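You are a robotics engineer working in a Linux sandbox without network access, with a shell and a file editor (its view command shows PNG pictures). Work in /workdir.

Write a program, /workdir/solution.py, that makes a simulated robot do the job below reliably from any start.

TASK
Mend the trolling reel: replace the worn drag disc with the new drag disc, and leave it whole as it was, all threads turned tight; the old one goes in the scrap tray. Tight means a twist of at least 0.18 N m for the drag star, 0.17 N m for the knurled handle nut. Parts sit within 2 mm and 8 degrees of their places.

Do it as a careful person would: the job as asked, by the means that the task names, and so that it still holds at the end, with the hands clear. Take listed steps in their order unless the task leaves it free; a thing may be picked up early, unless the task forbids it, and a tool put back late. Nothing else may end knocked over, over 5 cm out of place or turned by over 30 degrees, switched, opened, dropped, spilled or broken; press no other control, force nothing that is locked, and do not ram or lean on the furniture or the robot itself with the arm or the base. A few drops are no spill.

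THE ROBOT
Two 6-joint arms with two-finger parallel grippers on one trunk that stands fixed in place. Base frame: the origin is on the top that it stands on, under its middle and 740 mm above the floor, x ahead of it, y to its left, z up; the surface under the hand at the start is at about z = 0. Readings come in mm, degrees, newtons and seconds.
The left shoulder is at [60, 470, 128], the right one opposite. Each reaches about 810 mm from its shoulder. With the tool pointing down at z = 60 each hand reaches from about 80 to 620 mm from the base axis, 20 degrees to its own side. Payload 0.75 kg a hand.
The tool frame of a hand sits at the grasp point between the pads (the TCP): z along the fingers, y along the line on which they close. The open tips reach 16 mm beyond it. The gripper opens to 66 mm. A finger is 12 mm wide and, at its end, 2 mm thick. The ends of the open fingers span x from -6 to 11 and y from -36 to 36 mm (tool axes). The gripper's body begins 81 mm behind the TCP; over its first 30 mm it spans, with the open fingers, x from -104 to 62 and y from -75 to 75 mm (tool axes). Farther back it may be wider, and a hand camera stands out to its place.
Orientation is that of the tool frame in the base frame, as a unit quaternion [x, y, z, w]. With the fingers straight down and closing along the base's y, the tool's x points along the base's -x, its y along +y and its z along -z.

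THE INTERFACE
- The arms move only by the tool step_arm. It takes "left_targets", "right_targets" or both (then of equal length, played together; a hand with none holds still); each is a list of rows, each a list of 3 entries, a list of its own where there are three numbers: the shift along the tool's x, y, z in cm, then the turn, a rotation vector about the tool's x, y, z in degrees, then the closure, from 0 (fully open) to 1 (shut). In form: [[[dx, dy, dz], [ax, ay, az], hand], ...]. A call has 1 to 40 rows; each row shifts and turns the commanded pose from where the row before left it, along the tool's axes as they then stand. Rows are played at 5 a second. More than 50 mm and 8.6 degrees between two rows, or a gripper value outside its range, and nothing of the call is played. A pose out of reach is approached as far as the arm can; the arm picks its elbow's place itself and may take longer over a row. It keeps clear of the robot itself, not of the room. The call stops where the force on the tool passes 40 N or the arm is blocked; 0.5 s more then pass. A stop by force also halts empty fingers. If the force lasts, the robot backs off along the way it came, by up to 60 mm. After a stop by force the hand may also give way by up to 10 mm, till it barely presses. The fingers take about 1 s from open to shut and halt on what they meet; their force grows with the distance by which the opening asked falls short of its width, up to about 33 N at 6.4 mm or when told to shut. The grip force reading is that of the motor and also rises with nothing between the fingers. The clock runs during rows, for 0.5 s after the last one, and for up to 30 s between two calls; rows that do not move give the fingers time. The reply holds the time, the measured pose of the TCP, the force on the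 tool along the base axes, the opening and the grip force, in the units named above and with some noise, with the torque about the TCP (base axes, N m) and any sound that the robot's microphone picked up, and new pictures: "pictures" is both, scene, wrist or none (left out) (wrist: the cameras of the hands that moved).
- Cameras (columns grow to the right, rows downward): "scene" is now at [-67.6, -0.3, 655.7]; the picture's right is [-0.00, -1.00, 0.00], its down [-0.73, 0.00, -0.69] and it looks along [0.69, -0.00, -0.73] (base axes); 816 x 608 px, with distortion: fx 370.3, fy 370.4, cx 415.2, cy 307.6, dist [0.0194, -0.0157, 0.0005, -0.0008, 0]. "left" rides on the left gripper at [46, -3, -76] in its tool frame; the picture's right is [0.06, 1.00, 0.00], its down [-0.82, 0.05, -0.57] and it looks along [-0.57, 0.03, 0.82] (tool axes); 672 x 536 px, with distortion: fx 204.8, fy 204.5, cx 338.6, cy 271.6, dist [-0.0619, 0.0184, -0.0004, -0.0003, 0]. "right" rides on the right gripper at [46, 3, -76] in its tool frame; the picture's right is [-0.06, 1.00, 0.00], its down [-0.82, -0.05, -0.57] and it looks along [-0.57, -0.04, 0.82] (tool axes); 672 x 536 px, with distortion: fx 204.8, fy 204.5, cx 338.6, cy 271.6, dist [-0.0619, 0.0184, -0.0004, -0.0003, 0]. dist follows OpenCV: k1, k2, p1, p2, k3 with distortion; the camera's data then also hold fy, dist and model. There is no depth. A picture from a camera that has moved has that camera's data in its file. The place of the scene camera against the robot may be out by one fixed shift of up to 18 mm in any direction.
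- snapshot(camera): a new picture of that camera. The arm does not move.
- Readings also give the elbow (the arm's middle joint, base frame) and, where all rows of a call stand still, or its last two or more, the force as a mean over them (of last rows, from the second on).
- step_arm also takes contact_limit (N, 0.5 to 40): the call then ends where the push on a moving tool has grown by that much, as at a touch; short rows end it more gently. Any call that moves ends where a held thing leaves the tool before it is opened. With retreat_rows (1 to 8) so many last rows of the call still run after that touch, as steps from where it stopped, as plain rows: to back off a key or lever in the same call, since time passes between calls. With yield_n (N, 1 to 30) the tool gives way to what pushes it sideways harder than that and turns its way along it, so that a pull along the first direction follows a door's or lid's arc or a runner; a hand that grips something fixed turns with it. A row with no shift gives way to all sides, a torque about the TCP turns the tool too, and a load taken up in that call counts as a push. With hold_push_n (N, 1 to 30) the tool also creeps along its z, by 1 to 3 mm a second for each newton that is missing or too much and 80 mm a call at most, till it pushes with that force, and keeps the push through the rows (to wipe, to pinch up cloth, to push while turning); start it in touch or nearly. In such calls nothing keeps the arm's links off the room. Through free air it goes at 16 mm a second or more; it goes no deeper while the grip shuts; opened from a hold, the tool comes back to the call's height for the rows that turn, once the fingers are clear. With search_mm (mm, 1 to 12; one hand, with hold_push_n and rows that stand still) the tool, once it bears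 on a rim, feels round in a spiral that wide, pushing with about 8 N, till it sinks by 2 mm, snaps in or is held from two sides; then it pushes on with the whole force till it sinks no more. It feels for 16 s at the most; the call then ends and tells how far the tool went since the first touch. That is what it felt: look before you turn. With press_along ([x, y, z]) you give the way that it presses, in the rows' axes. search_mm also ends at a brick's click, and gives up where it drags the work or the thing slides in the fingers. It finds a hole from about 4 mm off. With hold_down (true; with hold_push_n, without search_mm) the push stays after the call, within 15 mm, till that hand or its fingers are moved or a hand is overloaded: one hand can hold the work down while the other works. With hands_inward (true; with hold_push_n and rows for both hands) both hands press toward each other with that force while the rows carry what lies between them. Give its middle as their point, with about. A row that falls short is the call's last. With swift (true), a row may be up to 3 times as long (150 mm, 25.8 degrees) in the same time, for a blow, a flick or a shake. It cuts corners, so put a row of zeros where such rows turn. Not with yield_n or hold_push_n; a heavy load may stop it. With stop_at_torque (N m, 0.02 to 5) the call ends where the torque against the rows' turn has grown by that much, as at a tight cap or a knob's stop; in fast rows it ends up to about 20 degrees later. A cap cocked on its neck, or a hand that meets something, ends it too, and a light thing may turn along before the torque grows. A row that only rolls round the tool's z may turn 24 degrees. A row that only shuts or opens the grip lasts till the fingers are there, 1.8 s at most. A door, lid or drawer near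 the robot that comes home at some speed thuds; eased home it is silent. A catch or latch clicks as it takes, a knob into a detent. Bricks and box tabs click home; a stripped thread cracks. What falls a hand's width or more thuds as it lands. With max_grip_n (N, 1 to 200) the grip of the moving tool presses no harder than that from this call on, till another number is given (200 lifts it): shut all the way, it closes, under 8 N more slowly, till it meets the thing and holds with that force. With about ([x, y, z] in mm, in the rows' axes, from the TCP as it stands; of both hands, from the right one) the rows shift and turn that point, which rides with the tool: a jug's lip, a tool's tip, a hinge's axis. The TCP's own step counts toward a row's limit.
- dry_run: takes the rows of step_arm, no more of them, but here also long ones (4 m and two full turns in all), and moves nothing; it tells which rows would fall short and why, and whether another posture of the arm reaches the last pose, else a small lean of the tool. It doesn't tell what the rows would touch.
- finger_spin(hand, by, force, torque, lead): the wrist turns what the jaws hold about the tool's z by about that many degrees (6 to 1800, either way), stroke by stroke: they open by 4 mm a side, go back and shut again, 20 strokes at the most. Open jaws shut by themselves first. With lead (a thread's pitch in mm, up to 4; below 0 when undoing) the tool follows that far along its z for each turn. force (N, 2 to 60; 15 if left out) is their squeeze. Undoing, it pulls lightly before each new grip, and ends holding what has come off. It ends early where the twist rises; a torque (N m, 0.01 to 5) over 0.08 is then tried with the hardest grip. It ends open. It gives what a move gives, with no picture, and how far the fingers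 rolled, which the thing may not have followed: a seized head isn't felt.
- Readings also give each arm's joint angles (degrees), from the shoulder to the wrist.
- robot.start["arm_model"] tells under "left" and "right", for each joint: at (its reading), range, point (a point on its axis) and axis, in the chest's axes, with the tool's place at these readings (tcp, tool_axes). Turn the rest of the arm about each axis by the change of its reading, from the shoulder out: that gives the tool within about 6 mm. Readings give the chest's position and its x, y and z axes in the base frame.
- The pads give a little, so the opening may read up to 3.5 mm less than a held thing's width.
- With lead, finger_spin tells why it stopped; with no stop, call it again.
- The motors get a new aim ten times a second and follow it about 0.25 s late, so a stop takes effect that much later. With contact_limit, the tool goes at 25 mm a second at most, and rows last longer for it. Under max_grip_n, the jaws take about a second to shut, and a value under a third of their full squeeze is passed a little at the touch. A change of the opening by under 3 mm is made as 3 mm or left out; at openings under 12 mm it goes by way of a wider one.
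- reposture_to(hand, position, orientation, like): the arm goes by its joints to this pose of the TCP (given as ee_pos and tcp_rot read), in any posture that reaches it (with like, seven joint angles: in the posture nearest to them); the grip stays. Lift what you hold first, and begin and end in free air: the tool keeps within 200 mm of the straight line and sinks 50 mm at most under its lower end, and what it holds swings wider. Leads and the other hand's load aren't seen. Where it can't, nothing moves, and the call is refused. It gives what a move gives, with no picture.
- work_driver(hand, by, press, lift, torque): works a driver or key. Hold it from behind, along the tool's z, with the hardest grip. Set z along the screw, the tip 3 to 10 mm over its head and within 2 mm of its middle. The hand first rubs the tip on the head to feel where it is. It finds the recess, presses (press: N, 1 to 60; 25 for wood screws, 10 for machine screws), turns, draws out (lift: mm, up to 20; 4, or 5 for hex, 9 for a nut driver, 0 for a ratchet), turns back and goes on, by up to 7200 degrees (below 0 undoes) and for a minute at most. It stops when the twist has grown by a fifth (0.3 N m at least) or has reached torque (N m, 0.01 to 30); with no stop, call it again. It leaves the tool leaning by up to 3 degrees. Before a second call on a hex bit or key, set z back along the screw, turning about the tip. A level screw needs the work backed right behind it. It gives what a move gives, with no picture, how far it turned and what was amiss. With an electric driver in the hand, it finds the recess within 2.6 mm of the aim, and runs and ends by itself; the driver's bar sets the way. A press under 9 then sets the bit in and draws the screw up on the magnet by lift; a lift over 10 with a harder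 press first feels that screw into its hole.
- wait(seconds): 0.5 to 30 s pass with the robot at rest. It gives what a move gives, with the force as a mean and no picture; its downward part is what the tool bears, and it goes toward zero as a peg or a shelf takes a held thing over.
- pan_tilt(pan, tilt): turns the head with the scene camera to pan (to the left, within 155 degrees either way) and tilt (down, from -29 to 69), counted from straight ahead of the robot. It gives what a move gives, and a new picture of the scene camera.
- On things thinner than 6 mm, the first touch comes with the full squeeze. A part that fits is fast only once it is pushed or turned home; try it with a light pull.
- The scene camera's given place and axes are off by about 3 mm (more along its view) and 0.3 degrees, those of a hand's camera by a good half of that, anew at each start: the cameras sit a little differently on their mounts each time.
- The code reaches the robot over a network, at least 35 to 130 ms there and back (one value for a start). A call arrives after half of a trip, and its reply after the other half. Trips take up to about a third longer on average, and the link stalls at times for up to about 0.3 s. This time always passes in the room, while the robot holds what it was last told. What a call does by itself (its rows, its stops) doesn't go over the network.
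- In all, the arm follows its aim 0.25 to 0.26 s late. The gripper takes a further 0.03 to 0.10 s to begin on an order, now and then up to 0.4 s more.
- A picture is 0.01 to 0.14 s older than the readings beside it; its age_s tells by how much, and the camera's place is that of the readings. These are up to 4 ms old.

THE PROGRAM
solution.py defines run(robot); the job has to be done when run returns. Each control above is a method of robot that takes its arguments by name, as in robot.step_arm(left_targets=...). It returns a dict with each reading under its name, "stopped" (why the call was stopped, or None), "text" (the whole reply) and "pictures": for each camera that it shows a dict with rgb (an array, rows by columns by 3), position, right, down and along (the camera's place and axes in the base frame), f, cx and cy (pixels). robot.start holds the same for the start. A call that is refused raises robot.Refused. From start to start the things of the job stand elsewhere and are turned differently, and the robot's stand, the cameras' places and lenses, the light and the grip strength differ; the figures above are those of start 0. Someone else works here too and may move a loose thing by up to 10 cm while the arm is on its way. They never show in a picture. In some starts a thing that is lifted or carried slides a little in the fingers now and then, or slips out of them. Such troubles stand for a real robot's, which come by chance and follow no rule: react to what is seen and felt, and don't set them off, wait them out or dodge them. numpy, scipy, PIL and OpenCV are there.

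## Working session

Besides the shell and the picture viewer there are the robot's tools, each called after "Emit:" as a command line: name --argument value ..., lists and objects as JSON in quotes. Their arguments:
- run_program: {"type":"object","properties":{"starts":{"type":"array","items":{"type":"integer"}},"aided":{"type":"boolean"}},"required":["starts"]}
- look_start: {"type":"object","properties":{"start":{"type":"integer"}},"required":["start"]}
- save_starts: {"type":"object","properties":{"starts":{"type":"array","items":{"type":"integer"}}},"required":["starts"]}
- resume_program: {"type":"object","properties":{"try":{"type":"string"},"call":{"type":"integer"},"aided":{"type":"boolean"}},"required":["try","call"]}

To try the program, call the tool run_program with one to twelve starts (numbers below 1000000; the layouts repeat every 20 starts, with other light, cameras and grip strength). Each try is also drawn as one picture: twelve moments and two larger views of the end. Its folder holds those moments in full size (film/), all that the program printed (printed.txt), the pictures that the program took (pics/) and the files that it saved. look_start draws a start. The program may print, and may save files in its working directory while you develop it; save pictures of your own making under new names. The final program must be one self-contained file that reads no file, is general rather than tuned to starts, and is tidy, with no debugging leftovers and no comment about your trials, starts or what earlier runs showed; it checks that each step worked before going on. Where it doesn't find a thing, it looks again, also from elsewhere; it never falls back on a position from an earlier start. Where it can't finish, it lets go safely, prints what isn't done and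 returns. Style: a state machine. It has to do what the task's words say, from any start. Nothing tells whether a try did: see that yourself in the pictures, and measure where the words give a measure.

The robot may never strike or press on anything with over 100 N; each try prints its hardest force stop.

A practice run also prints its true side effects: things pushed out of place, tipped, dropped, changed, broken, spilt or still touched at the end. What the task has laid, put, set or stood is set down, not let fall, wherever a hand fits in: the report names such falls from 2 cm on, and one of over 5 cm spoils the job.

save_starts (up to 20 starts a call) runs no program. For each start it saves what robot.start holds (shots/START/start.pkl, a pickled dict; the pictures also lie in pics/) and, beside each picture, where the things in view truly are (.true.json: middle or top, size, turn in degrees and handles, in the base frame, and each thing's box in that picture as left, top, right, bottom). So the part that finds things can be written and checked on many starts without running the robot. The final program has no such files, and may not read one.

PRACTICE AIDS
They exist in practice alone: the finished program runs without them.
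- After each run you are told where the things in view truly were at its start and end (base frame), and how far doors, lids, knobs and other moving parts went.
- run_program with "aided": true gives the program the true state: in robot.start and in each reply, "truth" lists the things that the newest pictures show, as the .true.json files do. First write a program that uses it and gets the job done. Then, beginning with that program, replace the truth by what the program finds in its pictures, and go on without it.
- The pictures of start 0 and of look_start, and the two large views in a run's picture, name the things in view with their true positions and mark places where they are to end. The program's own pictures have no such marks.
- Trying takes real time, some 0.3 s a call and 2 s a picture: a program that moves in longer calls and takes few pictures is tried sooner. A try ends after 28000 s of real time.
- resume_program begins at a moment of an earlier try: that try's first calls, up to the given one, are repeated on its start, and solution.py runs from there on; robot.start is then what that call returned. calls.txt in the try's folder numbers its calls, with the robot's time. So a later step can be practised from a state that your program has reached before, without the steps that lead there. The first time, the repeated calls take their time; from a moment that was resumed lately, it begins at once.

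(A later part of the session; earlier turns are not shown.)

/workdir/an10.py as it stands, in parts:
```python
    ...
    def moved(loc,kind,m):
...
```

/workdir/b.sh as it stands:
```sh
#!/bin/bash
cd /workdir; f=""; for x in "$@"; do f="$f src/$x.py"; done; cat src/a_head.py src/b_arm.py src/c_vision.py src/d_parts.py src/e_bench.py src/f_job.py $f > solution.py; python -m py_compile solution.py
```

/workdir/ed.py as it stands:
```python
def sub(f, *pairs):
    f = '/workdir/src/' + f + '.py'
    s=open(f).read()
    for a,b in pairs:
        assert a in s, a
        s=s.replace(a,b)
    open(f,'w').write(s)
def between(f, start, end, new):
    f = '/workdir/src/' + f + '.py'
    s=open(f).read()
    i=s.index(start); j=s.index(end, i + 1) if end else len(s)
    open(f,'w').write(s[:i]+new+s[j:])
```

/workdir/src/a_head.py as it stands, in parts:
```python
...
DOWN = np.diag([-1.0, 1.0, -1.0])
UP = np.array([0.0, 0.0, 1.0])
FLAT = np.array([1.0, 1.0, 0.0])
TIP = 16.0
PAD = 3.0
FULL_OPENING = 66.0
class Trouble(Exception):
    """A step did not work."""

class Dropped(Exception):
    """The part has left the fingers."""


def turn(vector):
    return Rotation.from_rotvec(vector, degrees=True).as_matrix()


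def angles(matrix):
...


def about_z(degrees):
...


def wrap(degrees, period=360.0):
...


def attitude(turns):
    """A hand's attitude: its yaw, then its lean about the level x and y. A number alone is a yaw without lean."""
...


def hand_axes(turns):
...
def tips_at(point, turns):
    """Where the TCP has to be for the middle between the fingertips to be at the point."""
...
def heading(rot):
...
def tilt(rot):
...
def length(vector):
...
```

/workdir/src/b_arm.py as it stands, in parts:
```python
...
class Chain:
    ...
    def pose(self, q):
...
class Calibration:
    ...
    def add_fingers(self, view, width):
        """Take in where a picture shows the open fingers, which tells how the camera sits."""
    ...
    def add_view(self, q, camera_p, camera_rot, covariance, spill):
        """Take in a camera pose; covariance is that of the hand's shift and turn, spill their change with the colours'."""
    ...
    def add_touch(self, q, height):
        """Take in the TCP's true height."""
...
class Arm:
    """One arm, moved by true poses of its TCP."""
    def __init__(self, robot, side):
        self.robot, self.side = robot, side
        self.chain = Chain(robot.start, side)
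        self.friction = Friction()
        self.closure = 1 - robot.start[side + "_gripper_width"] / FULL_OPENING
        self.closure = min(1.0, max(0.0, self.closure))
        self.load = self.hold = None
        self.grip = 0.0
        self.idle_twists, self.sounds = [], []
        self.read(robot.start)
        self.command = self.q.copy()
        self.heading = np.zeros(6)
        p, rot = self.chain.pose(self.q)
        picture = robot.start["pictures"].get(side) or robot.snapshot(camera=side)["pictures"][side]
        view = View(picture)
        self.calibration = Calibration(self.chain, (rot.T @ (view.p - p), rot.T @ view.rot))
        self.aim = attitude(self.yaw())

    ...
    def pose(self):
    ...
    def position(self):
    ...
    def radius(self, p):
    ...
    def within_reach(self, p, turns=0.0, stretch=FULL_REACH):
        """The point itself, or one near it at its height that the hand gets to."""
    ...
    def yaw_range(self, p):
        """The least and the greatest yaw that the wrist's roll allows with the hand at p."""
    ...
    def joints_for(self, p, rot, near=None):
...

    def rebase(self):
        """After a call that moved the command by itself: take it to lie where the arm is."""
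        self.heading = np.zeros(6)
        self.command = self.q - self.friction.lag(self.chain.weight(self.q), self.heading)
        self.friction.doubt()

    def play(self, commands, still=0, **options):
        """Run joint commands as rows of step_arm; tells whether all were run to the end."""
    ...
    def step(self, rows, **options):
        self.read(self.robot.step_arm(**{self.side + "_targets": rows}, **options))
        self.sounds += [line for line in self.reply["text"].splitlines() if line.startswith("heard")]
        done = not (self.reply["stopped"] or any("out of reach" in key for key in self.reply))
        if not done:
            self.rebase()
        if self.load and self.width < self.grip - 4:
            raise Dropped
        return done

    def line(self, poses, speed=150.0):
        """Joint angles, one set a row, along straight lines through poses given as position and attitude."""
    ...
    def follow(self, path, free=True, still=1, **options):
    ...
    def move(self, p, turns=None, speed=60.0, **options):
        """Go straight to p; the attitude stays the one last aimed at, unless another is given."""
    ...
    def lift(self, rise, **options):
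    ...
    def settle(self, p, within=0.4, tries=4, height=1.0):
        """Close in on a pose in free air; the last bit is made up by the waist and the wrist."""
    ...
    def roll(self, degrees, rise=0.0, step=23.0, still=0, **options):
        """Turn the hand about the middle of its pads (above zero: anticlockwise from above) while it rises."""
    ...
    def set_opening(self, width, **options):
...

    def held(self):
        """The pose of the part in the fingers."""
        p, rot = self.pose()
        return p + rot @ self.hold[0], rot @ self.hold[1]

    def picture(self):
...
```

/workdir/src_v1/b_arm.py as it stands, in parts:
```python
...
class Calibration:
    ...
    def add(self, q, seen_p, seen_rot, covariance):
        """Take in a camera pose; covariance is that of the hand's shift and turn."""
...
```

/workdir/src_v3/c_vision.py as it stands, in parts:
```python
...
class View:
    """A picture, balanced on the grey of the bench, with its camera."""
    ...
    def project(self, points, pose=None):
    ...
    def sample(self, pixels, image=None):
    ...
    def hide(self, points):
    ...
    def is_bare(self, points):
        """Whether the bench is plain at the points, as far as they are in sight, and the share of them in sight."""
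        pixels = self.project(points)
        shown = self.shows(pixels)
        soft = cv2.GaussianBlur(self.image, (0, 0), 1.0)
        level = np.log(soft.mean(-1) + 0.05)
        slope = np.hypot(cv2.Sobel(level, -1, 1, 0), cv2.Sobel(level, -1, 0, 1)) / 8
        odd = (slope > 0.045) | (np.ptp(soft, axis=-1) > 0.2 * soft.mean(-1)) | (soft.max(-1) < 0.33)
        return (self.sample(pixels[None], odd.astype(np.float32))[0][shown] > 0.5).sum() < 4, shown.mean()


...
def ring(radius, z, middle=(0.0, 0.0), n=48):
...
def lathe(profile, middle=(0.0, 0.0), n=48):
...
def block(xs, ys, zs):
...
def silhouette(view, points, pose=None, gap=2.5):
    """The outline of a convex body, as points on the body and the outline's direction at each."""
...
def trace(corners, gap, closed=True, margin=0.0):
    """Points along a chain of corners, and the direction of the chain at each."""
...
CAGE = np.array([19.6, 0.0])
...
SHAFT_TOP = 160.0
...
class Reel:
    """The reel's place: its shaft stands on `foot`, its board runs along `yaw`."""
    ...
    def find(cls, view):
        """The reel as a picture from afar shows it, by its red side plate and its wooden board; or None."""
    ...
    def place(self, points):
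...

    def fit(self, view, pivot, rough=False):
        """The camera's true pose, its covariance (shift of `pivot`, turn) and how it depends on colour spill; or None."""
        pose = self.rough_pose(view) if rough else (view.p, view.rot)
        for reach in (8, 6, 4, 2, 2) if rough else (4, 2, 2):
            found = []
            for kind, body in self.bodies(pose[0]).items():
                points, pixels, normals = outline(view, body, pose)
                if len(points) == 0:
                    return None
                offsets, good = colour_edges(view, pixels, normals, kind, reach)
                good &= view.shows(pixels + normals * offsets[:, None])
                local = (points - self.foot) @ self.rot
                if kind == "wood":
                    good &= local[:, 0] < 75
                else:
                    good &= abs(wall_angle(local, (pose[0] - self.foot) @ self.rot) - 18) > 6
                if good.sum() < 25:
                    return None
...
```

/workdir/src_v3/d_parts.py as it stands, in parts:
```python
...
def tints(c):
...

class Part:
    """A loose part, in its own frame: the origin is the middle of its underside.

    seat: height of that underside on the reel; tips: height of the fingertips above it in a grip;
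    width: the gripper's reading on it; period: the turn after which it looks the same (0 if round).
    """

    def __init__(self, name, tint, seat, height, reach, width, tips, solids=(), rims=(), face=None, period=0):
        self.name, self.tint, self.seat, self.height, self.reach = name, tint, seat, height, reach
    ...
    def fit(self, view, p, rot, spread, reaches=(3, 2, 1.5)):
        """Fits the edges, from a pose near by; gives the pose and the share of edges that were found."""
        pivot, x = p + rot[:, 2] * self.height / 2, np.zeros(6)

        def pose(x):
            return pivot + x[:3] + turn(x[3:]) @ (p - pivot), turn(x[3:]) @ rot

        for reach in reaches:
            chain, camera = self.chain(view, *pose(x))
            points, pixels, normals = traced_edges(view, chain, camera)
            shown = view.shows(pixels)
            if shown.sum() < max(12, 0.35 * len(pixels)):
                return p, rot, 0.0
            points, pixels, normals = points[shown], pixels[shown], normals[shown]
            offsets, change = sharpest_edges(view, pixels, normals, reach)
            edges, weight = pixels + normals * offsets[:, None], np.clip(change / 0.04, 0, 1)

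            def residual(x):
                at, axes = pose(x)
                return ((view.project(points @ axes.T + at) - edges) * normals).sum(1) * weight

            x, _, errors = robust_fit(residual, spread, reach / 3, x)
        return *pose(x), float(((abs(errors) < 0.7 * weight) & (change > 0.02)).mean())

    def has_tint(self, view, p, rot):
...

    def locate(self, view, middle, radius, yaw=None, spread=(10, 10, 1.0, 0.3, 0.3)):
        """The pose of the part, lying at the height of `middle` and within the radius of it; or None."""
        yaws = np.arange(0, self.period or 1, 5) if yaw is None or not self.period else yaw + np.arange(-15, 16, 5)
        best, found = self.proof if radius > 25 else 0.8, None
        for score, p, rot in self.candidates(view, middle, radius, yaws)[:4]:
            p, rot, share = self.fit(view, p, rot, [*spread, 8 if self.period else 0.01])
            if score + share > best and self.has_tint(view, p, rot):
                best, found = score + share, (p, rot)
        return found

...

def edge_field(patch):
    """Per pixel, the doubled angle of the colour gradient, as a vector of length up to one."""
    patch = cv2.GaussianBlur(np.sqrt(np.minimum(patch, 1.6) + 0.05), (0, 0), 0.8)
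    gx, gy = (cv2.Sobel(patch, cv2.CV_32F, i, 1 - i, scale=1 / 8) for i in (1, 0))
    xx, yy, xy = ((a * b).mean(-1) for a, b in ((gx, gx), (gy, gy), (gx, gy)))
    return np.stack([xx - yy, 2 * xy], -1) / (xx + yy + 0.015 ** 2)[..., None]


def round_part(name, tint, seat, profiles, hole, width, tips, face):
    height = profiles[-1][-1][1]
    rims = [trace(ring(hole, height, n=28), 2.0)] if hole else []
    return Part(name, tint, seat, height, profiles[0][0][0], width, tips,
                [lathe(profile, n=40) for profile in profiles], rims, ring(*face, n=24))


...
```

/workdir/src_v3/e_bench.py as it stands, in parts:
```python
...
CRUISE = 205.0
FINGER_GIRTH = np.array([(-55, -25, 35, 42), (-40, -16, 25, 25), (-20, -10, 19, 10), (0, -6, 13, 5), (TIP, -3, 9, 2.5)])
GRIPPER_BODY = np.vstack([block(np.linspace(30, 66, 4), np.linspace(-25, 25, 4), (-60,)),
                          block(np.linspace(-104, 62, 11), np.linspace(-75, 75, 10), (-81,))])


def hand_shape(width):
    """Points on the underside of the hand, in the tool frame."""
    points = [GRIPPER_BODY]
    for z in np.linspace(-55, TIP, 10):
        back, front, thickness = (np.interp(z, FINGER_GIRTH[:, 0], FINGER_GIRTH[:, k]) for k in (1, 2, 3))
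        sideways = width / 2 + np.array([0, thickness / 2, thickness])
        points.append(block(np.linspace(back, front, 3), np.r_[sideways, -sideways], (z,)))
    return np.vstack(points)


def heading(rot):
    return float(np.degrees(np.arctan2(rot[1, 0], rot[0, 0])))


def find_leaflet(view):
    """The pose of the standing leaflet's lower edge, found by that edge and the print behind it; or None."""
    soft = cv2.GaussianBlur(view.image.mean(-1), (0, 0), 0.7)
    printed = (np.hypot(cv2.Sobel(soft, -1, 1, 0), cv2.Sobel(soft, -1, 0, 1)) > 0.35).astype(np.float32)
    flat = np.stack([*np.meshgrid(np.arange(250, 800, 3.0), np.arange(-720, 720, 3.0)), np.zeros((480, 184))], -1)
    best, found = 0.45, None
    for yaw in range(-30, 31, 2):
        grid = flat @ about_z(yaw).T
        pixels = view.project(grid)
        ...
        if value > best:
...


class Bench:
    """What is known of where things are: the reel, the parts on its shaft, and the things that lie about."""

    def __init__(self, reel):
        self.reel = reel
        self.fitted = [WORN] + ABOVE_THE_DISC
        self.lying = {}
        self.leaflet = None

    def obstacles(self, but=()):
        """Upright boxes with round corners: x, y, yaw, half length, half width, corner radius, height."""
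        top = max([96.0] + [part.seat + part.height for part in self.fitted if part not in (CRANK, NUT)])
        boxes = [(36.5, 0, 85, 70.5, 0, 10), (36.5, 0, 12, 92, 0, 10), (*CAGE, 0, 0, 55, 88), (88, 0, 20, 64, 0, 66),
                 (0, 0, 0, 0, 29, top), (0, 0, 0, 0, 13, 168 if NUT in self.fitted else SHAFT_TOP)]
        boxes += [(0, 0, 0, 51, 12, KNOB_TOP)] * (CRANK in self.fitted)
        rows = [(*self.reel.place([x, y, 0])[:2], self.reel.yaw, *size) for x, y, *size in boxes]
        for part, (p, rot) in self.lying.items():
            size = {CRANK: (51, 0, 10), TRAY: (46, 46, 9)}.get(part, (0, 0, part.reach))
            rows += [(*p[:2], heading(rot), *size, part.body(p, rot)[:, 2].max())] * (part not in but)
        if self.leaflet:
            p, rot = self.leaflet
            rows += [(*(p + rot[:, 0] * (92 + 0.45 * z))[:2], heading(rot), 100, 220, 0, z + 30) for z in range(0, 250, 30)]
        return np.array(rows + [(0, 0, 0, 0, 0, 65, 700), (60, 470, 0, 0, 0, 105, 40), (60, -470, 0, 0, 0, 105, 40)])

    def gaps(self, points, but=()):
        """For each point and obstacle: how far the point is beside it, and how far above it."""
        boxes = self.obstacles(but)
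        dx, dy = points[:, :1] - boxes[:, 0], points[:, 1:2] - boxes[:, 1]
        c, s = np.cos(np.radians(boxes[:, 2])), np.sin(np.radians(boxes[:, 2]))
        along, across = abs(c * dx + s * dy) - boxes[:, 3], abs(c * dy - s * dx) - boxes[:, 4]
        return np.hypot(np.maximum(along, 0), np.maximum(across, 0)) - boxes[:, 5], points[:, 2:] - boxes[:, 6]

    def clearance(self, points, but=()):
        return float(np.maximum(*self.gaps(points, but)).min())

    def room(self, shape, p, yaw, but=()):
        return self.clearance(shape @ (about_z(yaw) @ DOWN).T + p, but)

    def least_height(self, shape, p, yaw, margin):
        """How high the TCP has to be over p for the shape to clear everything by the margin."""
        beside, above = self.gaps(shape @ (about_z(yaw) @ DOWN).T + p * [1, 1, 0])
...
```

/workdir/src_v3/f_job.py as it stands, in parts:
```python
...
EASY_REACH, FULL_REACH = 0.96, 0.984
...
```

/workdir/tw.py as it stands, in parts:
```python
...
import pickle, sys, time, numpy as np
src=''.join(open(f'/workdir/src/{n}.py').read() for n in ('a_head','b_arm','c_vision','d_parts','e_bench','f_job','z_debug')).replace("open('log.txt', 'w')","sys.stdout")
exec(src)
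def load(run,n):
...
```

```bash
cd /workdir && cat > e4.py <<'EOF'
from ed import *
between('d_parts', 'class Part:', '    def fit(self', '''LEVEL = (10, 10, 1.0, 0.3, 0.3, 8)
ASKEW = (10, 10, 2.5, 6, 6, 8)
IN_HAND = (5, 5, 2, 3, 3, 8)
ON_SHAFT = (1.0, 1.0, 1.0, 0.3, 0.3, 8)


class Part:
    """A loose part, in its own frame: the origin is the middle of its underside.

    seat: height of that underside on the reel; tips: height of the fingertips above it in a grip;
    grips: for each tilt (about x) in which it can lie, where the pads take it (x, z) and its width there;
    solids and rims: what gives its edges; face: points that show its tint;
    period: the turn after which it looks the same (0 if round).
    """

    def __init__(self, name, tint, seat, tips, grips, solids, rims, face, period=0):
        self.name, self.tint, self.seat, self.tips, self.grips = name, tint, seat, tips, grips
        self.solids, self.rims, self.face, self.period = solids, rims, face, period
        self.underside = solids, [rim * [1, 1, 0, 1, 1, 1] for rim in rims]
        self.points = np.vstack([*(solid[::2] for solid in solids), *(rim[::3, :3] for rim in rims + self.underside[1])])
        self.height = self.points[:, 2].max()
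        self.reach = np.linalg.norm(self.points[:, :2], axis=1).max()
        self.turns = self.tight = self.flange = 0.0

    def body(self, p, rot):
        return self.points @ rot.T + p

    def middle(self, p, rot):
        return p + rot[:, 2] * self.height / 2

    def grip(self, rot):
        return self.grips[min(self.grips, key=lambda rest: abs(rest - tilt(rot)))]

    def opening(self, rot):
        return min(FULL_OPENING, self.grip(rot)[2] + 16)

    def grip_point(self, p, rot, turns):
        """Where the TCP has to be for a grip, in that attitude, on the part at this pose."""
        x, z, _ = self.grip(rot)
        middle, axes = p + rot @ [x, 0.0, z], hand_axes(turns)
        lowest = self.body(p, rot)[:, 2].min() + min(self.tips, 1.0) + 5 * abs(axes[2, 0])
        depth = min(z - self.tips if tilt(rot) < 45 else 7.0, (lowest - middle[2]) / axes[2, 2])
        return tips_at(middle + depth * axes[:, 2], turns)

    def grip_yaws(self, rot, preferred):
        """The yaws of the hand that fit the part in this pose."""
        if abs(tilt(rot) - 90) < (45 if self.period else 68):
            first, step = np.degrees(np.arctan2(rot[1, 2], rot[0, 2])), 180
        else:
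            first, step = (heading(rot), self.period) if self.period else (preferred, 15)
        return wrap(first, step) + np.arange(-360, 361, step)

    def chain(self, view, p, rot, gap=2.0):
        """The edges that the view would show of the part at this pose, in the part's frame."""
        camera = rot.T @ (view.p - p), rot.T @ view.rot
        solids, rims = self.underside if camera[0][2] < 0 else (self.solids, self.rims)
        if 0 <= camera[0][2] < self.height + 10 and not self.period:
            rims = []
        return np.vstack([silhouette(view, solid, camera, gap) for solid in solids] + rims), camera

''')
sub('d_parts', ('pivot, x = p + rot[:, 2] * self.height / 2, np.zeros(6)', 'pivot, x = self.middle(p, rot), np.zeros(6)'))
between('d_parts', '    def locate(self', 'def edge_field', '''    def locate(self, view, p, rot, radius, spread=LEVEL):
        """The pose of the part, within the radius of the given one and turned about as that is; or None."""
        veers = range(-15, 16, 5) if self.period or tilt(rot) > 20 else [0]
        merit, *pose = self.match(view, p, radius, [(np.zeros(3), about_z(veer) @ rot) for veer in veers], spread)
        return pose if merit > 0.8 else None

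    def sight(self, view, spot, radius, rest=0, spread=LEVEL):
        """Merit and pose of the best likeness of the part, lying at that tilt and any yaw, at the spot's height."""
        tipped, poses = turn([rest, 0, 0]), []
        for yaw in range(0, 360 if rest % 180 else self.period or 1, 6 if self.period else 15):
            rot = about_z(yaw) @ tipped
            poses.append((-self.middle(0, rot) * FLAT - self.body(0, rot)[:, 2].min() * UP, rot))
        return self.match(view, spot, radius, poses, spread)

    def match(self, view, spot, radius, poses, spread):
        best = 0.0, None, None
        for score, p, rot in self.candidates(view, spot, radius, poses)[:3]:
            p, rot, share = self.fit(view, p, rot, spread)
            if score + share > best[0] and self.has_tint(view, p, rot):
                best = score + share, p, rot
        return best

    def candidates(self, view, spot, radius, poses):
        """Where, within the radius, the picture's edges run as the part's would in one of the poses; the best first."""
        level, found = spot[2] + poses[0][0][2] + (self.face @ poses[0][1][2]).mean(), []
        steps = np.arange(-np.ceil((radius - 26) / 50), (radius + 24) / 50) * 50.0
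        for tile in (spot + [dx, dy, 0] for dx in steps for dy in steps if np.hypot(dx, dy) < radius + 30):
            if (tile - view.p) @ view.rot[:, 2] < 0.4 * length(tile - view.p):
                continue
            gap = max(0.5, 0.8 * length(tile - view.p) / view.matrix[0, 0])
            half, span = int((self.reach + self.height) / gap) + 2, int(min(radius, 26) / gap) + 1
            axis = np.arange(-half - span, half + span + 1) * gap
            grid = np.stack([*np.meshgrid(tile[0] + axis, tile[1] + axis), np.full((len(axis),) * 2, level)], -1)
            pixels = view.project(grid)
            free = (view.sample(pixels, view.free) > 0.99).astype(np.float32)
            patch = view.sample(pixels)
            if free.mean() < 0.2 or (tints(patch)[self.tint] * free).sum() * gap ** 2 < 0.4 * self.reach ** 2:
                continue
            field = edge_field(patch) * free[..., None]
            best = (0.0,)
            for offset, rot in poses:
                chain = self.chain(view, tile + offset, rot)[0]
                ends = [(chain[:, :3] + k * chain[:, 3:]) @ rot.T + tile + offset - view.p for k in (0, 0.05)]
                flat, ahead = (view.p[:2] + e[:, :2] * (level - view.p[2]) / e[:, 2:] - tile[:2] for e in ends)
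                twice = 2 * np.arctan2(*(ahead - flat).T[::-1])
                cells = np.clip(np.round(flat / gap).astype(int) + half, 0, 2 * half)
                stamp = np.zeros((2 * half + 1, 2 * half + 1, 3), np.float32)
                np.add.at(stamp, (cells[:, 1], cells[:, 0]), np.c_[-np.cos(twice), -np.sin(twice), np.ones(len(twice))])
                count = cv2.matchTemplate(free, stamp[..., 2].copy(), cv2.TM_CCORR)
                score = cv2.matchTemplate(field, stamp[..., :2].copy(), cv2.TM_CCORR) / np.maximum(count, 0.6 * len(twice) + 1)
                _, value, _, cell = cv2.minMaxLoc(score)
                if value > best[0]:
                    best = value, tile + offset + np.r_[(np.array(cell) - span) * gap, 0], rot
            if best[0] > 0.2:
                found.append(best)
        return sorted(found, key=lambda entry: -entry[0])


''')
between('d_parts', 'def round_part(', None, '''def bore(radius, z):
    return [trace(ring(radius, z, n=28), 2.0)] if radius else []


def round_part(name, tint, seat, profiles, hole, tips, grip, face, rests=(0, 90)):
    return Part(name, tint, seat, tips, {rest: (0.0, *grip) for rest in rests},
                [lathe(profile, n=40) for profile in profiles], bore(hole, profiles[-1][-1][1]), ring(*face, n=24))


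STAR_ARM = [(9.6, -5.5), (25.6, -3.6), (28.3, 0.0), (25.6, 3.6)]
STAR_RIM = [about_z(60 * k + 30) @ [x, y, 9.0] for k in range(6) for x, y in STAR_ARM]
CRANK_RIMS = [trace([(x0, y, 6.0), (x1, y, 6.0)], 2.0, False) for x0, x1 in ((-40, -15), (15, 40)) for y in (-6.4, 6.4)]
CRANK_RIMS += [trace([(-x, -y, 7.0), (x, -y, 7.0), (x, y, 7.0), (-x, y, 7.0)], 1.0, margin=1.0) for x, y in ((11, 9.2), (4.2, 3.5))]
CRANK_KNOBS = [lathe([(3.0, 7.0), (8.3, 25.0), (7.0, 30.0)], (x, 0.0), 20) for x in (-51.5, 51.5)]

NUT = round_part("handle nut", "yellow", 152.0, [[(12.3, 0.0), (12.3, 12.0), (9.5, 16.0)]], 0, 3.5, (7.0, 23.5),
                 (7.0, 16.0), (0, 90, 180))
CRANK = Part("crank", "plain", 145.0, 0.8, {0: (0.0, 3.5, 17.8), 92: (51.5, 24.0, 15.6), 180: (0.0, 3.5, 17.8)},
             CRANK_KNOBS, CRANK_RIMS, block((-35, -25, -8, 8, 25, 35), (-3.0, 3.0), (7.0,)), 180)
STAR = Part("drag star", "plain", 134.0, 0.8, {0: (0.0, 4.5, 55.0)}, [],
            [trace(STAR_RIM, 1.5, margin=0.7), trace(ring(5.4, 9.0, n=20), 2.0)], ring(15.0, 9.0, n=12)[1::2], 60)
SPACER = round_part("spacer sleeve", "plain", 122.0, [[(9.0, 0.0), (9.0, 12.0)]], 5.5, 1.0, (6.0, 16.8), (7.2, 12.0))
SPRING = round_part("spring stack", "blue", 114.0, [[(12.0, 0.0), (12.0, 8.0)]], 5.5, 0.5, (4.0, 22.8), (8.7, 8.0))
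COVER = round_part("gear cover", "red", 88.0, [[(27.0, 0.0), (27.0, 20.0), (25.0, 22.0)]], 9.7, 6.0, (11.0, 52.8),
                   (17.0, 22.0), (0, 90, 180))
PLATE = round_part("pressure plate", "plain", 102.0, [[(18.7, 0.0), (18.7, 4.0)], [(9.0, 4.0), (9.0, 12.0)]], 5.5, 5.0,
                   (8.5, 16.8), (14.0, 4.0), (0,))
WORN = round_part("worn disc", "dull", 96.0, [[(18.8, 0.0), (18.8, 6.0)]], 5.3, 0.8, (3.0, 36.5), (12.0, 6.0))
NEW = round_part("new disc", "orange", 96.0, [[(18.8, 0.0), (18.8, 6.0)]], 5.3, 0.5, (3.0, 36.5), (12.0, 6.0))

TRAY_RIM = np.vstack([ring(9.0, 22.0, (46 * x, 46 * y), 16)[4 * k:4 * k + 5 if k < 3 else None]
                      for k, (x, y) in enumerate(((1, 1), (-1, 1), (-1, -1), (1, -1)))])
TRAY = Part("scrap tray", "blue", 0.0, 0.0, {}, [np.vstack([TRAY_RIM, TRAY_RIM * [0.92, 0.92, 0]])], [],
            block((-50, 0, 50), (-50, 50), (20.0,)), 90)
STAND = round_part("stand", "plain", 0.0, [[(24.0, 0.0), (24.0, 16.0)]], 0, 0.0, (), (22.0, 3.0))
TRAY_FLOOR = 4.0

NUT.turns, NUT.tight = 6.3, 0.17
STAR.turns, STAR.tight = 3.0, 0.18
PLATE.flange = 4.0
PLATE.grips.update({rest: (0.0, 2.0, 36.3) for rest in (90, 140, 180)})
NUT.underside = NUT.solids, bore(4.0, 0.0)
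COVER.underside = COVER.solids, bore(24.5, 0.0)
PLATE.underside = PLATE.solids[:1], bore(5.5, 0.0)
ABOVE_THE_DISC = [PLATE, COVER, SPRING, SPACER, STAR, CRANK, NUT]
''')
between('e_bench', 'FINGER_GIRTH', 'def find_leaflet', '''FINGER_GIRTH = np.array([(-55, -25, 35, 42), (-40, -16, 25, 25), (-20, -10, 19, 10), (0, -6, 13, 5), (TIP, -3, 9, 2.5)])
GRIPPER_BODY = np.vstack([block(np.linspace(30, 66, 4), np.linspace(-25, 25, 4), (-60,)),
                          block(np.linspace(-104, 62, 11), np.linspace(-75, 75, 10), (-81,)),
                          block((-104, -50, 0, 62), (-75, -25, 25, 75), (-120,)), ring(60.0, -170.0, n=12), ring(60.0, -220.0, n=12)])


def hand_shape(width):
    """Points on the outside of the hand, in the tool frame."""
    points = [GRIPPER_BODY]
    for z in np.linspace(-55, TIP, 10):
        back, front, thickness = (np.interp(z, FINGER_GIRTH[:, 0], FINGER_GIRTH[:, k]) for k in (1, 2, 3))
        sideways = width / 2 + np.array([0, thickness / 2, thickness])
        points.append(block(np.linspace(back, front, 3), np.r_[sideways, -sideways], (z,)))
    return np.vstack(points)


''')
between('e_bench', 'class Bench:', None, '''class Bench:
    """What is known of where things are: the reel, the parts on its shaft, and the things that lie about."""

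    def __init__(self, reel, feet):
        self.reel, self.feet = reel, feet
        self.fitted = [WORN] + ABOVE_THE_DISC
        self.lying = {}
        self.leaflet = None
        self.crank_yaw = reel.yaw - 90

    def seat(self, part):
        return self.reel.axis(part.seat), about_z(self.crank_yaw if part is CRANK else self.reel.yaw)

    def in_tray(self, part):
        if part not in self.lying:
            return False
        p, rot = self.lying[TRAY]
        return abs((part.middle(*self.lying[part]) - p) @ rot).max() < 36 and part.middle(*self.lying[part])[2] < 25

    def obstacles(self, but=None):
        """Upright boxes with round corners: x, y, yaw, half length, half width, corner radius, height."""
        boxes = [(36.5, 0, 85, 70.5, 0, 10), (36.5, 0, 12, 92, 0, 10), (*CAGE, 0, 0, 54, 88), (88, 0, 20, 64, 0, 66),
                 (0, 0, 0, 0, 22, WORN.seat), (0, 0, 0, 0, 6, SHAFT_TOP)]
        rows = [(*self.reel.place([x, y, 0])[:2], self.reel.yaw, *size) for x, y, *size in boxes]
        for part, (p, rot) in [*((part, self.seat(part)) for part in self.fitted), *self.lying.items()]:
            if part is TRAY:
                rows += [(*p[:2], heading(rot), 46, 46, 9, TRAY_FLOOR)]
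                rows += [(*(p + rot @ about_z(k)[:, 1] * 51)[:2], heading(rot) + k, 50, 0, 4, 22) for k in range(0, 360, 90)]
            elif part is not but:
                size = (51, 0, 10 + 6 * abs(rot[2, 1])) if part is CRANK else (0, 0, part.reach)
                rows += [(*part.middle(p, rot)[:2], heading(rot), *size, part.body(p, rot)[:, 2].max())]
        if self.leaflet:
            p, rot = self.leaflet
            rows += [(*(p + rot[:, 0] * (92 + 0.45 * z))[:2], heading(rot), 100, 220, 0, z + 30) for z in range(0, 250, 30)]
        rows += [(*foot[:2], 0, 0, 0, *size) for foot in self.feet for size in ((105, 40), (72, 190))]
        return np.array(rows + [(0, 0, 0, 0, 0, 65, 700)])

    def gaps(self, points, but=None, floor=0.0):
        """For each point, and each obstacle higher than the floor: how far the point is beside it, and how far above."""
        boxes = self.obstacles(but)
        boxes = boxes[boxes[:, 6] > floor]
        dx, dy = points[:, :1] - boxes[:, 0], points[:, 1:2] - boxes[:, 1]
        c, s = np.cos(np.radians(boxes[:, 2])), np.sin(np.radians(boxes[:, 2]))
        along, across = abs(c * dx + s * dy) - boxes[:, 3], abs(c * dy - s * dx) - boxes[:, 4]
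        return np.hypot(np.maximum(along, 0), np.maximum(across, 0)) - boxes[:, 5], points[:, 2:] - boxes[:, 6]

    def clearance(self, points, but=None, floor=0.0):
        return float(np.maximum(*self.gaps(points, but, floor)).min())

    def room(self, shape, p, turns, but=None, floor=0.0):
        """How far the shape stays from all that rises above the floor, and the gripper's body from the bench."""
        points = shape @ hand_axes(turns).T + p
        return min(self.clearance(points, but, floor + 2.5), points[:len(GRIPPER_BODY), 2].min() - 3)

    def least_height(self, shape, p, turns, margin, floor):
        """How high the TCP has to be over p for the shape to clear everything by the margin, and the bench by `floor`."""
        points = shape @ hand_axes(turns).T + p * FLAT
        beside, above = self.gaps(points)
        return float(max(np.where(beside < margin, margin - above, 0.0).max(), floor - points[:, 2].min()))

    def levels(self, spot, radius):
        """The heights on which a part could lie within the radius of the spot."""
        beside, above = self.gaps(spot[None] * FLAT)
        heights = np.r_[0.0, -above[beside < radius]]
        return [z for z in np.unique(heights) if z < SHAFT_TOP and not ((heights < z) & (heights > z - 3.5)).any()]

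    def bears(self, part, p, rot):
        """Whether the part could lie at this pose: on something, and not inside anything."""
        body = part.body(p, rot)
        beside, above = self.gaps(np.vstack([body, part.middle(p, rot)]))
        resting = body[:, 2].min() < 4 or ((beside < 2) & (above < 4)).any()
        return resting and not ((beside[-1] < -2) & (above[-1] < -2)).any()
''')
EOF
python e4.py
```

```text
(no output)
```

```bash
cd /workdir && rm src/f_job.py && cat > src/f_hands.py <<'EOF'
# ---------------------------------------------------------------- moving, looking and gripping

MARGIN, WARY_MARGIN = 14.0, 35.0


class Worker:
    """What the states are made of; one arm works at a time."""

    def __init__(self, robot):
        self.robot = robot
        self.arms = [Arm(robot, "left"), Arm(robot, "right")]
        self.main = self.helper = self.arm = self.bench = None
        self.margin = MARGIN

    def other(self, arm):
        return self.arms[arm is self.arms[0]]

    def shape(self):
        arm = self.arm
        points = hand_shape(arm.width)
        return np.vstack([points, arm.load.body(*arm.hold)]) if arm.load else points

    def way(self, goal, turns):
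        """Joint angles that take the hand to the goal, just clear of what lies between; or None."""
        arm, shape = self.arm, self.shape()
        start, goal = np.r_[arm.position(), arm.attitude()], np.r_[goal, attitude(turns)]
        floor = self.margin + (21.0 if arm.load else 56.0)
        middle = arm.within_reach([250.0, (start[1] + goal[1]) / 2, CRUISE], stretch=0.9)
        for corners in ([start, goal], [start, np.r_[middle, attitude((start[3] + goal[3]) / 2)], goal]):
            track = [start]
            for a, b in zip(corners, corners[1:]):
                n = 3 * int(np.ceil(max(length((b - a)[:2]) / 30, length((b - a)[3:]) / 8.3, 1)))
                track += list(np.linspace(a, b, n + 1)[1:])
            heights = np.array([self.bench.least_height(shape, pose[:3], pose[3:], self.margin, floor) for pose in track])
            heights = np.array([heights[max(0, i - 3):i + 4].max() for i in range(0, len(track), 3)])
            heights[[0, -1]] = np.maximum(heights[[0, -1]], [start[2], goal[2]])
            track = np.array(track[::3])
            along = np.r_[0, np.cumsum(np.linalg.norm(np.diff(track[:, :2], axis=0), axis=1))]
            track[:, 2] = (heights - 1.3 * abs(along - along[:, None])).max(1)
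            path = arm.line([np.r_[arm.within_reach(pose[:3], pose[3:]), pose[3:]] for pose in track] + [goal])
            if path:
                return path
        return None

    def travel(self, goal, turns, path=None):
        arm = self.arm
        path = path or self.way(arm.within_reach(goal, turns, FULL_REACH - 0.002), turns)
        if path is None:
            raise Trouble("the %s hand finds no free way" % arm.side)
        arm.aim = attitude(turns)
        if not arm.follow(path):
            self.margin = WARY_MARGIN
            raise Trouble("the %s hand was stopped on its way" % arm.side)

    def visit(self, goal, yaw):
        """Go to a place to look from, if it has room and can be reached."""
        goal = self.arm.within_reach(goal, stretch=0.97)
        path = self.bench.room(self.shape(), goal, yaw) > MARGIN - 1 and self.way(goal, yaw)
        if path:
            self.travel(goal, yaw, path)
        return bool(path)

    def peer(self, spot, height, veer=0.0):
        """A picture of the spot from above, with the camera on its far side from the reel; or None."""
        arm, bearing = self.arm, self.arm.bearing(spot)
        toward = self.bench.reel.place(np.r_[CAGE, 0]) - spot * FLAT
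        yaw = np.degrees(np.arctan2(toward[1], toward[0])) if 50 < length(toward) < 170 else bearing
        yaw = bearing + np.clip(wrap(yaw + veer - bearing), -150, 150)
        goal = spot * FLAT - 15 * about_z(yaw)[:, 0]
        goal[2] = max(height, self.bench.least_height(hand_shape(FULL_OPENING), goal, yaw, self.margin, 0))
        if not self.visit(goal, yaw):
            return None
        if arm.closure > 0:
            arm.set_opening(FULL_OPENING)
        return self.look()

    def look(self, rough=False):
        """A picture from the hand; where it shows the reel well, the arm's calibration learns from it."""
        arm = self.arm
        view = arm.picture()
        if arm.width > FULL_OPENING - 1 and len(arm.calibration.shifts) < 7:
            arm.calibration.add_fingers(view, FULL_OPENING)
        free = view.free.copy()
        if arm.load:
            view.hide(arm.load.body(*arm.held()))
        seen = self.bench.reel.fit(view, arm.position(), rough)
        if seen:
            arm.calibration.add_view(arm.q, *seen)
        view.p, view.rot = arm.calibration.camera(arm.q)
        view.free = free
        return view

    def overlook(self, pan, tilt):
        return View(self.robot.pan_tilt(pan=pan, tilt=tilt)["pictures"]["scene"])

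    def rest(self):
        goal = np.array([300.0, 450.0 * np.sign(self.arm.chain.points[0, 1]), 280.0])
        p = self.arm.position()
        if abs(p[1] - goal[1]) > 40 or p[2] < 240:
            self.travel(goal, 0.0)

    def use(self, arm):
        """Let this arm work; the other one makes room, and an arm that has not seen the reel yet calibrates on it."""
        if self.arm is not arm:
            self.rest()
        self.arm = arm
        if not arm.calibrated:
            self.calibrate()

    def calibrate(self):
        arm, reel = self.arm, self.bench.reel
        outward = (arm.chain.points[0] - reel.foot) * FLAT
        outward /= length(outward)
        across, facing = np.cross(UP, outward), arm.bearing(reel.foot)
        if arm is self.main:
            stops = [(0, 0, 245, 50), (0, 0, 220, -35), (100, -30, 220, 0), (80, 70, 235, 40), (-10, 70, 220, 60),
                     (0, 0, 215, 120), (150, 40, 180, 10)]
        else:
            stops = [(130, 0, 230, 0), (160, 60, 200, -20), (160, -70, 200, 25), (220, 0, 130, 0), (150, 0, 150, 0)]
        arm.set_opening(FULL_OPENING)
        for out, aside, height, veer in stops:
            if self.visit(reel.axis(height) + out * outward + aside * across, facing + veer):
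                self.look(rough=len(arm.calibration.views) < 3)
        if len(arm.calibration.views) < 3:
            raise Trouble("the %s hand's camera does not make out the reel" % arm.side)
        if arm is self.main:
            top = tips_at(reel.axis(NUT.seat + NUT.height), facing)
            arm.set_opening(12)
            self.travel(top * FLAT + CRUISE * UP, facing)
            arm.move(top + 8 * UP, speed=50)
            if not self.feel_height(top):
                raise Trouble("the handle nut is not felt where it was seen")
            arm.move(top * FLAT + CRUISE * UP, free=False)
        arm.calibrated = True

    # ------------------------------------------------------------ choosing how to stand

    def cheapest(self, arm, options, shape, target, bound, but=None, floor=0.0):
        """Of the options (cost, attitude), the best that the arm reaches with room to spare, if it is under the bound."""
        best = bound, None
        for cost, turns in sorted(options, key=lambda option: option[0]):
            if cost >= best[0]:
                break
            goal = target(turns)
            low, high = arm.yaw_range(goal)
            stretch = arm.stretch(goal + 15 * UP, turns) if low < turns[0] < high else 1.0
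            if stretch < FULL_REACH - 0.002:
                room = self.bench.room(shape, goal, turns, but, floor)
                cost += 8 * max(0.0, 14 - room) + 4000 * max(0.0, stretch - 0.972)
                if room > 2 and cost < best[0] and arm.reaches(goal, turns):
                    best = cost, turns
        return best

    def stance(self, arm, part, p, rot, preferred=0.0, bound=np.inf):
        """Cost and attitude of the arm's best grip on a lying part; the hand leans for room, for reach or to right it."""
        options = []
        for yaw in part.grip_yaws(rot, preferred):
            for pitch in (0, 15, -15, 27, -27, 38, -38):
                turns = np.array([yaw, 0.0, pitch])
                skew = 0 if part.period and tilt(rot) > 135 else tilt(DOWN @ hand_axes(turns).T @ rot)
                options.append((abs(yaw - preferred) / 4 + (80 + 2 * abs(pitch)) * (pitch != 0) + 10 * max(0, skew - 62), turns))
        return self.cheapest(arm, options, hand_shape(part.opening(rot)), lambda turns: part.grip_point(p, rot, turns),
                             bound, part, part.body(p, rot)[:, 2].min())

    def release_stance(self, spot, bound):
        """Cost and attitude for setting the held part down on the spot, as near to upright as the hand can lean."""
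        arm = self.arm
        hold = DOWN @ arm.hold[1]
        righting = np.cross(hold[:, 2] + [0, 0.3 * (tilt(hold) > 160), 0], UP)[:2]
        righting *= min(tilt(hold), 44) / max(length(righting), 1e-9)
        options = []
        for lean in [righting * share for share in (1, 0.87, 0.7, 0)] + [np.array([0.0, 15.0]), np.array([0.0, -15.0])]:
            rest = tilt(turn([*lean, 0]) @ hold) - max(0.0, tilt(hold) - 44)
            options += [(abs(veer) / 4 + 6 * rest, np.r_[arm.yaw() + veer, lean]) for veer in range(-300, 301, 20)]
        return self.cheapest(arm, options, hand_shape(min(FULL_OPENING, arm.grip + 16)),
                             lambda turns: self.hand_for(spot, turns), bound)

    def best_place(self, spots, receiver):
        """Of the spots (cost, place), the best for the held part, and the hand's attitude there."""
        arm, part = self.arm, self.arm.load
        wanted = 28.0 if tilt(DOWN @ arm.hold[1]) < 45 else 60.0
        best = np.inf, None, None
        for cost, spot in sorted(spots, key=lambda entry: entry[0]):
            if cost >= best[0]:
                break
            if self.bench.clearance(spot[None]) < min(part.reach, 20) + 8:
                continue
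            extra, turns = self.release_stance(spot, best[0] - cost)
            if turns is not None:
                rot = about_z(heading(hand_axes(turns) @ arm.hold[1]))
                gap = self.bench.clearance(part.body(spot, rot) * FLAT)
                cost += extra + 5 * max(0.0, wanted - gap) if gap > 7 else np.inf
                if receiver:
                    cost += self.stance(receiver, part, spot, rot, bound=best[0] - cost + 1)[0]
                best = (cost, spot, turns) if cost < best[0] else best
        return best[1:]

    # ------------------------------------------------------------ touching and holding

    def bear_down(self, goal):
        """Lower the hand towards the goal until it does not follow any more; gives how far above the goal it then is."""
        arm = self.arm
        step = np.clip(2.5 * (arm.radius(goal) / 380) ** 1.5, 1.2, 2.5)
        for _ in range(6):
            if arm.position()[2] > goal[2] + 4:
                arm.move(goal + 2 * UP, speed=25, free=False, contact_limit=16)
            for aim in arm.position()[2] - step * np.arange(1, 6):
                before = arm.position()[2]
                arm.move(np.r_[goal[:2], aim], speed=20, free=False, still=2)
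                if before - arm.position()[2] < 0.28 * step and arm.force[2] > 4:
                    return arm.position()[2] - goal[2]
            if aim < goal[2] - 8:
                break
        return arm.position()[2] - goal[2]

    def feel_height(self, goal):
        """Touch down with the fingertips, which puts the TCP at the goal's height; tells whether it was there."""
        felt = abs(self.bear_down(goal)) < 6
        if felt:
            self.arm.calibration.add_touch(self.arm.q, goal[2])
        return felt

    def reach_down(self, goal):
        arm = self.arm
        arm.move(goal + 6 * UP, speed=80)
        arm.settle(goal + 6 * UP)
        self.look()
        arm.move(goal, speed=30)
        arm.settle(goal)

    def close_on(self, part, p, rot, tolerance=2.5):
        """Shut the fingers on the part and check that they hold it."""
        arm = self.arm
        arm.set_opening(0)
        if arm.width < 3 or abs(arm.width - part.grip(rot)[2]) > tolerance:
            arm.set_opening(part.opening(rot))
            return False
        hand_p, hand_rot = arm.pose()
        x, z, _ = part.grip(rot)
        offset, axes = hand_rot.T @ (p - hand_p), hand_rot.T @ rot
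        offset[1] = -(axes @ [x, 0.0, z])[1]
        arm.load, arm.grip, arm.hold = part, arm.width, (offset, squared(axes))
        return True

    def let_go(self):
        self.arm.load = None
        self.arm.set_opening(self.arm.grip + 16)

    def inspect_load(self, view):
        """Measure how the part sits in the fingers."""
        arm = self.arm
        found = arm.load.locate(view, *arm.held(), 12, IN_HAND)
        if found:
            hand_p, hand_rot = arm.pose()
            arm.hold = hand_rot.T @ (found[0] - hand_p), squared(hand_rot.T @ found[1])

    def holds_square(self):
        """Whether the part sits in the fingers as it should for going on the shaft."""
        arm, part = self.arm, self.arm.load
        off = arm.hold[0] - [PAD, 0.0, TIP + part.tips]
        return (tilt(DOWN @ arm.hold[1]) < 1 and abs(arm.grip - part.grips[0][2]) < 2.5
                and length(off[:2]) < (3.0 if part.turns else 6.0) and abs(off[2]) < 6)

    def hand_for(self, p, turns=None):
        """Where the TCP has to be for the held part to stand on p."""
        arm = self.arm
        axes = hand_axes(arm.aim if turns is None else turns)
        tips = block((-2, 8), (-arm.grip / 2 - 2, arm.grip / 2 + 2), (TIP - 1,))
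        lowest = (np.vstack([arm.load.body(*arm.hold), tips]) @ axes[2]).min()
        return p - np.r_[(axes @ arm.load.middle(*arm.hold))[:2], lowest]

    def comes_away(self):
        """Pull lightly on the held part; if it stays, the hand is put back."""
        arm = self.arm
        p = arm.position()
        arm.move(p + 6 * UP, free=False, still=2)
        if arm.position()[2] - p[2] > 2.2:
            return True
        arm.move(p, free=False)
        return False


def squared(hold):
    """The axes of a part in the fingers, with a tilt that is too small to be measured left out."""
    return DOWN @ about_z(heading(DOWN @ hold)) if tilt(DOWN @ hold) < 7 else hold


EOF
cat > src/g_job.py <<'EOF'
# ---------------------------------------------------------------- the job

WHOLE = [NEW] + ABOVE_THE_DISC
HEAD_POSES = [(0, 60), (0, 45), (30, 55), (-30, 55)]
MOST_ROUNDS = 14


class Job(Worker):
    """The state machine: each state is a method that returns the name of the next."""

    def __init__(self, robot):
        super().__init__(robot)
        self.part = self.last_seen = self.loose = self.reason = None
        self.rounds = dict.fromkeys([None, WORN] + WHOLE, 0)
        self.hand_yaws, self.false_leads = {}, []
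        self.inspected = False

    def run(self, state="survey"):
        while state:
            try:
                state = getattr(self, state)()
            except (Trouble, self.robot.Refused) as trouble:
                self.reason = str(trouble)
                self.rounds[self.part] += 1
                state = "give_up" if state == "survey" or self.rounds[self.part] > MOST_ROUNDS else "recover"

    def survey(self):
        reel, places, leaflet = Reel.find(View(self.robot.start["pictures"]["scene"])), {}, None
        for pose in HEAD_POSES:
            reel = reel or Reel.find(self.overlook(*pose))
        if reel is None:
            raise Trouble("the reel is not to be seen")
        self.bench = Bench(reel, [arm.chain.points[0] for arm in self.arms])
        self.main, self.helper = self.arms if reel.foot[1] > 0 else self.arms[::-1]
        self.arm = self.helper
        self.rest()
        for pose in HEAD_POSES:
            view = self.overlook(*pose)
            self.bench.leaflet = self.bench.leaflet or find_leaflet(view)
            for part, level, least in ((NEW, STAND.height, 1.25), (TRAY, 0.0, 1.0)):
                merit, p, rot = best_of(part.sight(view, np.array([300.0, 0.0, level]), 420))
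                if merit > least:
                    self.bench.lay(part, np.r_[p[:2], level], rot)
            if NEW in self.bench.lying and TRAY in self.bench.lying:
                return "decide"
            self.arm = self.main
            self.rest()
        raise Trouble("the new disc or the scrap tray is not to be seen")

    def decide(self):
        fitted = self.bench.fitted
        if self.loose or fitted != WHOLE[:len(fitted)]:
            self.part = fitted[-1]
            return "take_off"
        if not self.bench.in_tray(WORN):
            self.part = WORN
            return "fetch"
        if fitted != WHOLE:
            self.part = WHOLE[len(fitted)]
            return "fetch"
        return "finish" if self.inspected else "inspect"

    def route(self):
        """Where the part in the hand goes next."""
        fitted = self.bench.fitted
        if self.part is WORN:
            return "scrap" if self.scrapper() is self.arm else "hand_over"
        if self.arm is not self.main:
            return "hand_over"
        due = self.bench.in_tray(WORN) and fitted + [self.part] == WHOLE[:len(fitted) + 1]
        return "put_on" if due and self.holds_square() else "park"

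    def scrapper(self):
        tray = self.bench.lying[TRAY][0] + 40 * UP
        return self.main if self.main.stretch(tray) < max(EASY_REACH, self.helper.stretch(tray)) else self.helper

    # ------------------------------------------------------------ taking apart

    def take_off(self):
        part, bench = self.part, self.bench
        p, rot = self.loose or bench.seat(part)
        self.last_seen = p
        self.use(self.main)
        arm, yaw = self.arm, wrap(heading(rot), part.period) if part.period else 0.0
        arm.set_opening(part.opening(rot))
        self.travel(tips_at(p, yaw) * FLAT + CRUISE * UP, yaw)
        view = self.look()
        if part.period:
            merit, _, seen = best_of(part.sight(view, p, 3, 0, ON_SHAFT))
            veer = wrap(heading(seen) - heading(rot), part.period) if merit > 1 else 0.0
            rot, yaw = about_z(veer) @ rot, yaw + veer
            if part is CRANK and not self.loose:
                bench.crank_yaw = heading(rot)
        if part.turns:
            self.undo(p, rot)
        else:
            arm.aim = attitude(yaw)
            self.reach_down(part.grip_point(p, rot, yaw))
            if not self.close_on(part, p, rot):
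                raise Trouble("the fingers do not close on the %s" % part.name)
        bench.fitted.pop()
        self.loose = None
        self.lift_off()
        return "route"

    def lift_off(self):
        if not self.arm.move(self.hand_for(self.bench.reel.axis(SHAFT_TOP + 16)), free=False):
            raise Trouble("the %s sticks on the shaft" % self.part.name)

    def undo(self, p, rot):
        """Turn the threaded part until a light pull lifts it."""
        arm, part = self.arm, self.part
        low, high = arm.yaw_range(p)
        yaw = low + (heading(rot) - low) % part.period if part.period else low
        goal = part.grip_point(p, rot, yaw)
        arm.move(goal * FLAT + CRUISE * UP, yaw)
        self.reach_down(goal)
        if not self.close_on(part, p, rot):
            raise Trouble("the fingers do not close on the %s" % part.name)
        for _ in range(int(part.turns * 2) + 4):
            before = arm.yaw()
            arm.roll(high - before, (high - before) / 360)
            if self.comes_away():
                return
            sweep = arm.yaw() - before
            p = np.r_[p[:2], min(p[2] + sweep / 360, part.seat + part.turns)]
            rot = self.grip_anew(p, about_z(sweep) @ rot, 0)
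        raise Trouble("the %s does not come off its thread" % part.name)

    def grip_anew(self, p, rot, end):
        """Wind the open hand back to that end of its range and grip the threaded part again; gives the part's turn."""
        arm, part = self.arm, self.part
        limit, inward = arm.yaw_range(p)[end], 1 - 2 * end

        def fitting(rot):
            return limit + inward * (inward * (heading(rot) - limit) % part.period if part.period else 0.0)

        self.let_go()
        if part.period:
            arm.lift(part.height + 5)
        arm.roll(fitting(rot) - arm.yaw())
        if part.period:
            merit, _, seen = best_of(part.sight(self.look(), p, 3, 0, ON_SHAFT))
            rot = about_z(heading(seen)) if merit > 0.8 else rot
            arm.move(part.grip_point(p, rot, fitting(rot)) + (part.height + 5) * UP, fitting(rot))
            arm.move(part.grip_point(p, rot, arm.aim), speed=40)
        arm.settle(part.grip_point(p, rot, arm.aim), 0.5, 3, 0.9)
        if not self.close_on(part, p, rot):
            raise Trouble("the fingers do not close on the %s" % part.name)
        return rot

    # ------------------------------------------------------------ setting down

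    def park(self):
        arm, foot = self.arm, self.bench.reel.foot
        side, distance = np.sign(arm.chain.points[0, 1]), 150 + 25 * max(0, len(self.bench.fitted) - 1)

        def cost(p):
            return (abs(length(p - foot) - distance) / 3 + max(0, 320 - arm.radius(p)) + max(0, arm.radius(p) - 470)
                    + max(0, p[0] - 330) / 2 + max(0, 130 - side * (p[1] - foot[1])))

        spots = block(range(150, 441, 12), range(-540, 541, 12), (0,))
        return self.set_aside([(cost(p), p) for p in spots if 220 < arm.radius(p) < 560], None)

    def hand_over(self):
        spots = [(max(arm.stretch(p + 30 * UP) for arm in self.arms), p)
                 for p in block(range(170, 431, 10), range(-160, 161, 10), (0,))]
        return self.set_aside([(1000 * max(0, far - 0.9), p) for far, p in spots if far < 1.06], self.other(self.arm))

    def set_aside(self, spots, receiver):
        """Set the part down on the best of the spots that is seen to be bare."""
        arm, part = self.arm, self.part
        for _ in range(8):
            spot, turns = self.best_place(spots, receiver)
            if spot is None:
                break
            self.travel(self.hand_for(spot + 55 * UP, turns), turns)
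            view = self.look()
            self.inspect_load(view)
            view.hide(part.body(*arm.held()))
            outline = part.body(0, about_z(heading(arm.held()[1]))) * FLAT
            if view.is_bare(np.vstack([spot + outline * (k + 10 / part.reach) for k in np.linspace(0, 1, 8)])):
                return self.set_down(spot)
            spots = [(cost, p) for cost, p in spots if length(p - spot) > 30]
        raise Trouble("there is no free place for the %s" % part.name)

    def set_down(self, spot):
        arm, part = self.arm, self.part
        goal = self.hand_for(spot)
        arm.move(goal + 8 * UP, speed=100)
        if self.bear_down(goal) > 9:
            arm.lift(30)
            raise Trouble("something is in the way under the %s" % part.name)
        arm.lift(0.3, free=False)
        p, rot = arm.held()
        self.last_seen = np.r_[part.middle(p, rot)[:2], spot[2]]
        self.hand_yaws[part] = arm.aim[0]
        self.let_go()
        arm.lift(part.height + 20, speed=100)
        found = tilt(rot) < 20 and part.locate(self.look(), self.last_seen, about_z(heading(rot)), 15)
        if not found or self.rounds[part] % 3 == 2:
            return "search"
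        self.bench.lay(part, np.r_[found[0][:2], spot[2]], about_z(heading(found[1])))
        return "decide"

    def find_tray(self, view):
        merit, p, rot = best_of(TRAY.sight(view, self.bench.lying[TRAY][0], 130))
        if merit > 1.0:
            self.bench.lay(TRAY, p * FLAT, about_z(heading(rot)))
        return merit > 1.0

    def scrap(self):
        arm, bench = self.arm, self.bench
        for _ in range(4):
            middle = bench.lying[TRAY][0]
            self.travel(middle + [25, 0, 125], 0.0)
            view = self.look()
            self.inspect_load(view)
            view.hide(WORN.body(*arm.held()))
            if not self.find_tray(view):
                self.travel(middle + [0, 180 * np.sign(arm.chain.points[0, 1]), 125], 0.0)
                if not any(self.find_tray(self.overlook(*pose)) for pose in HEAD_POSES):
                    raise Trouble("the scrap tray is not to be seen")
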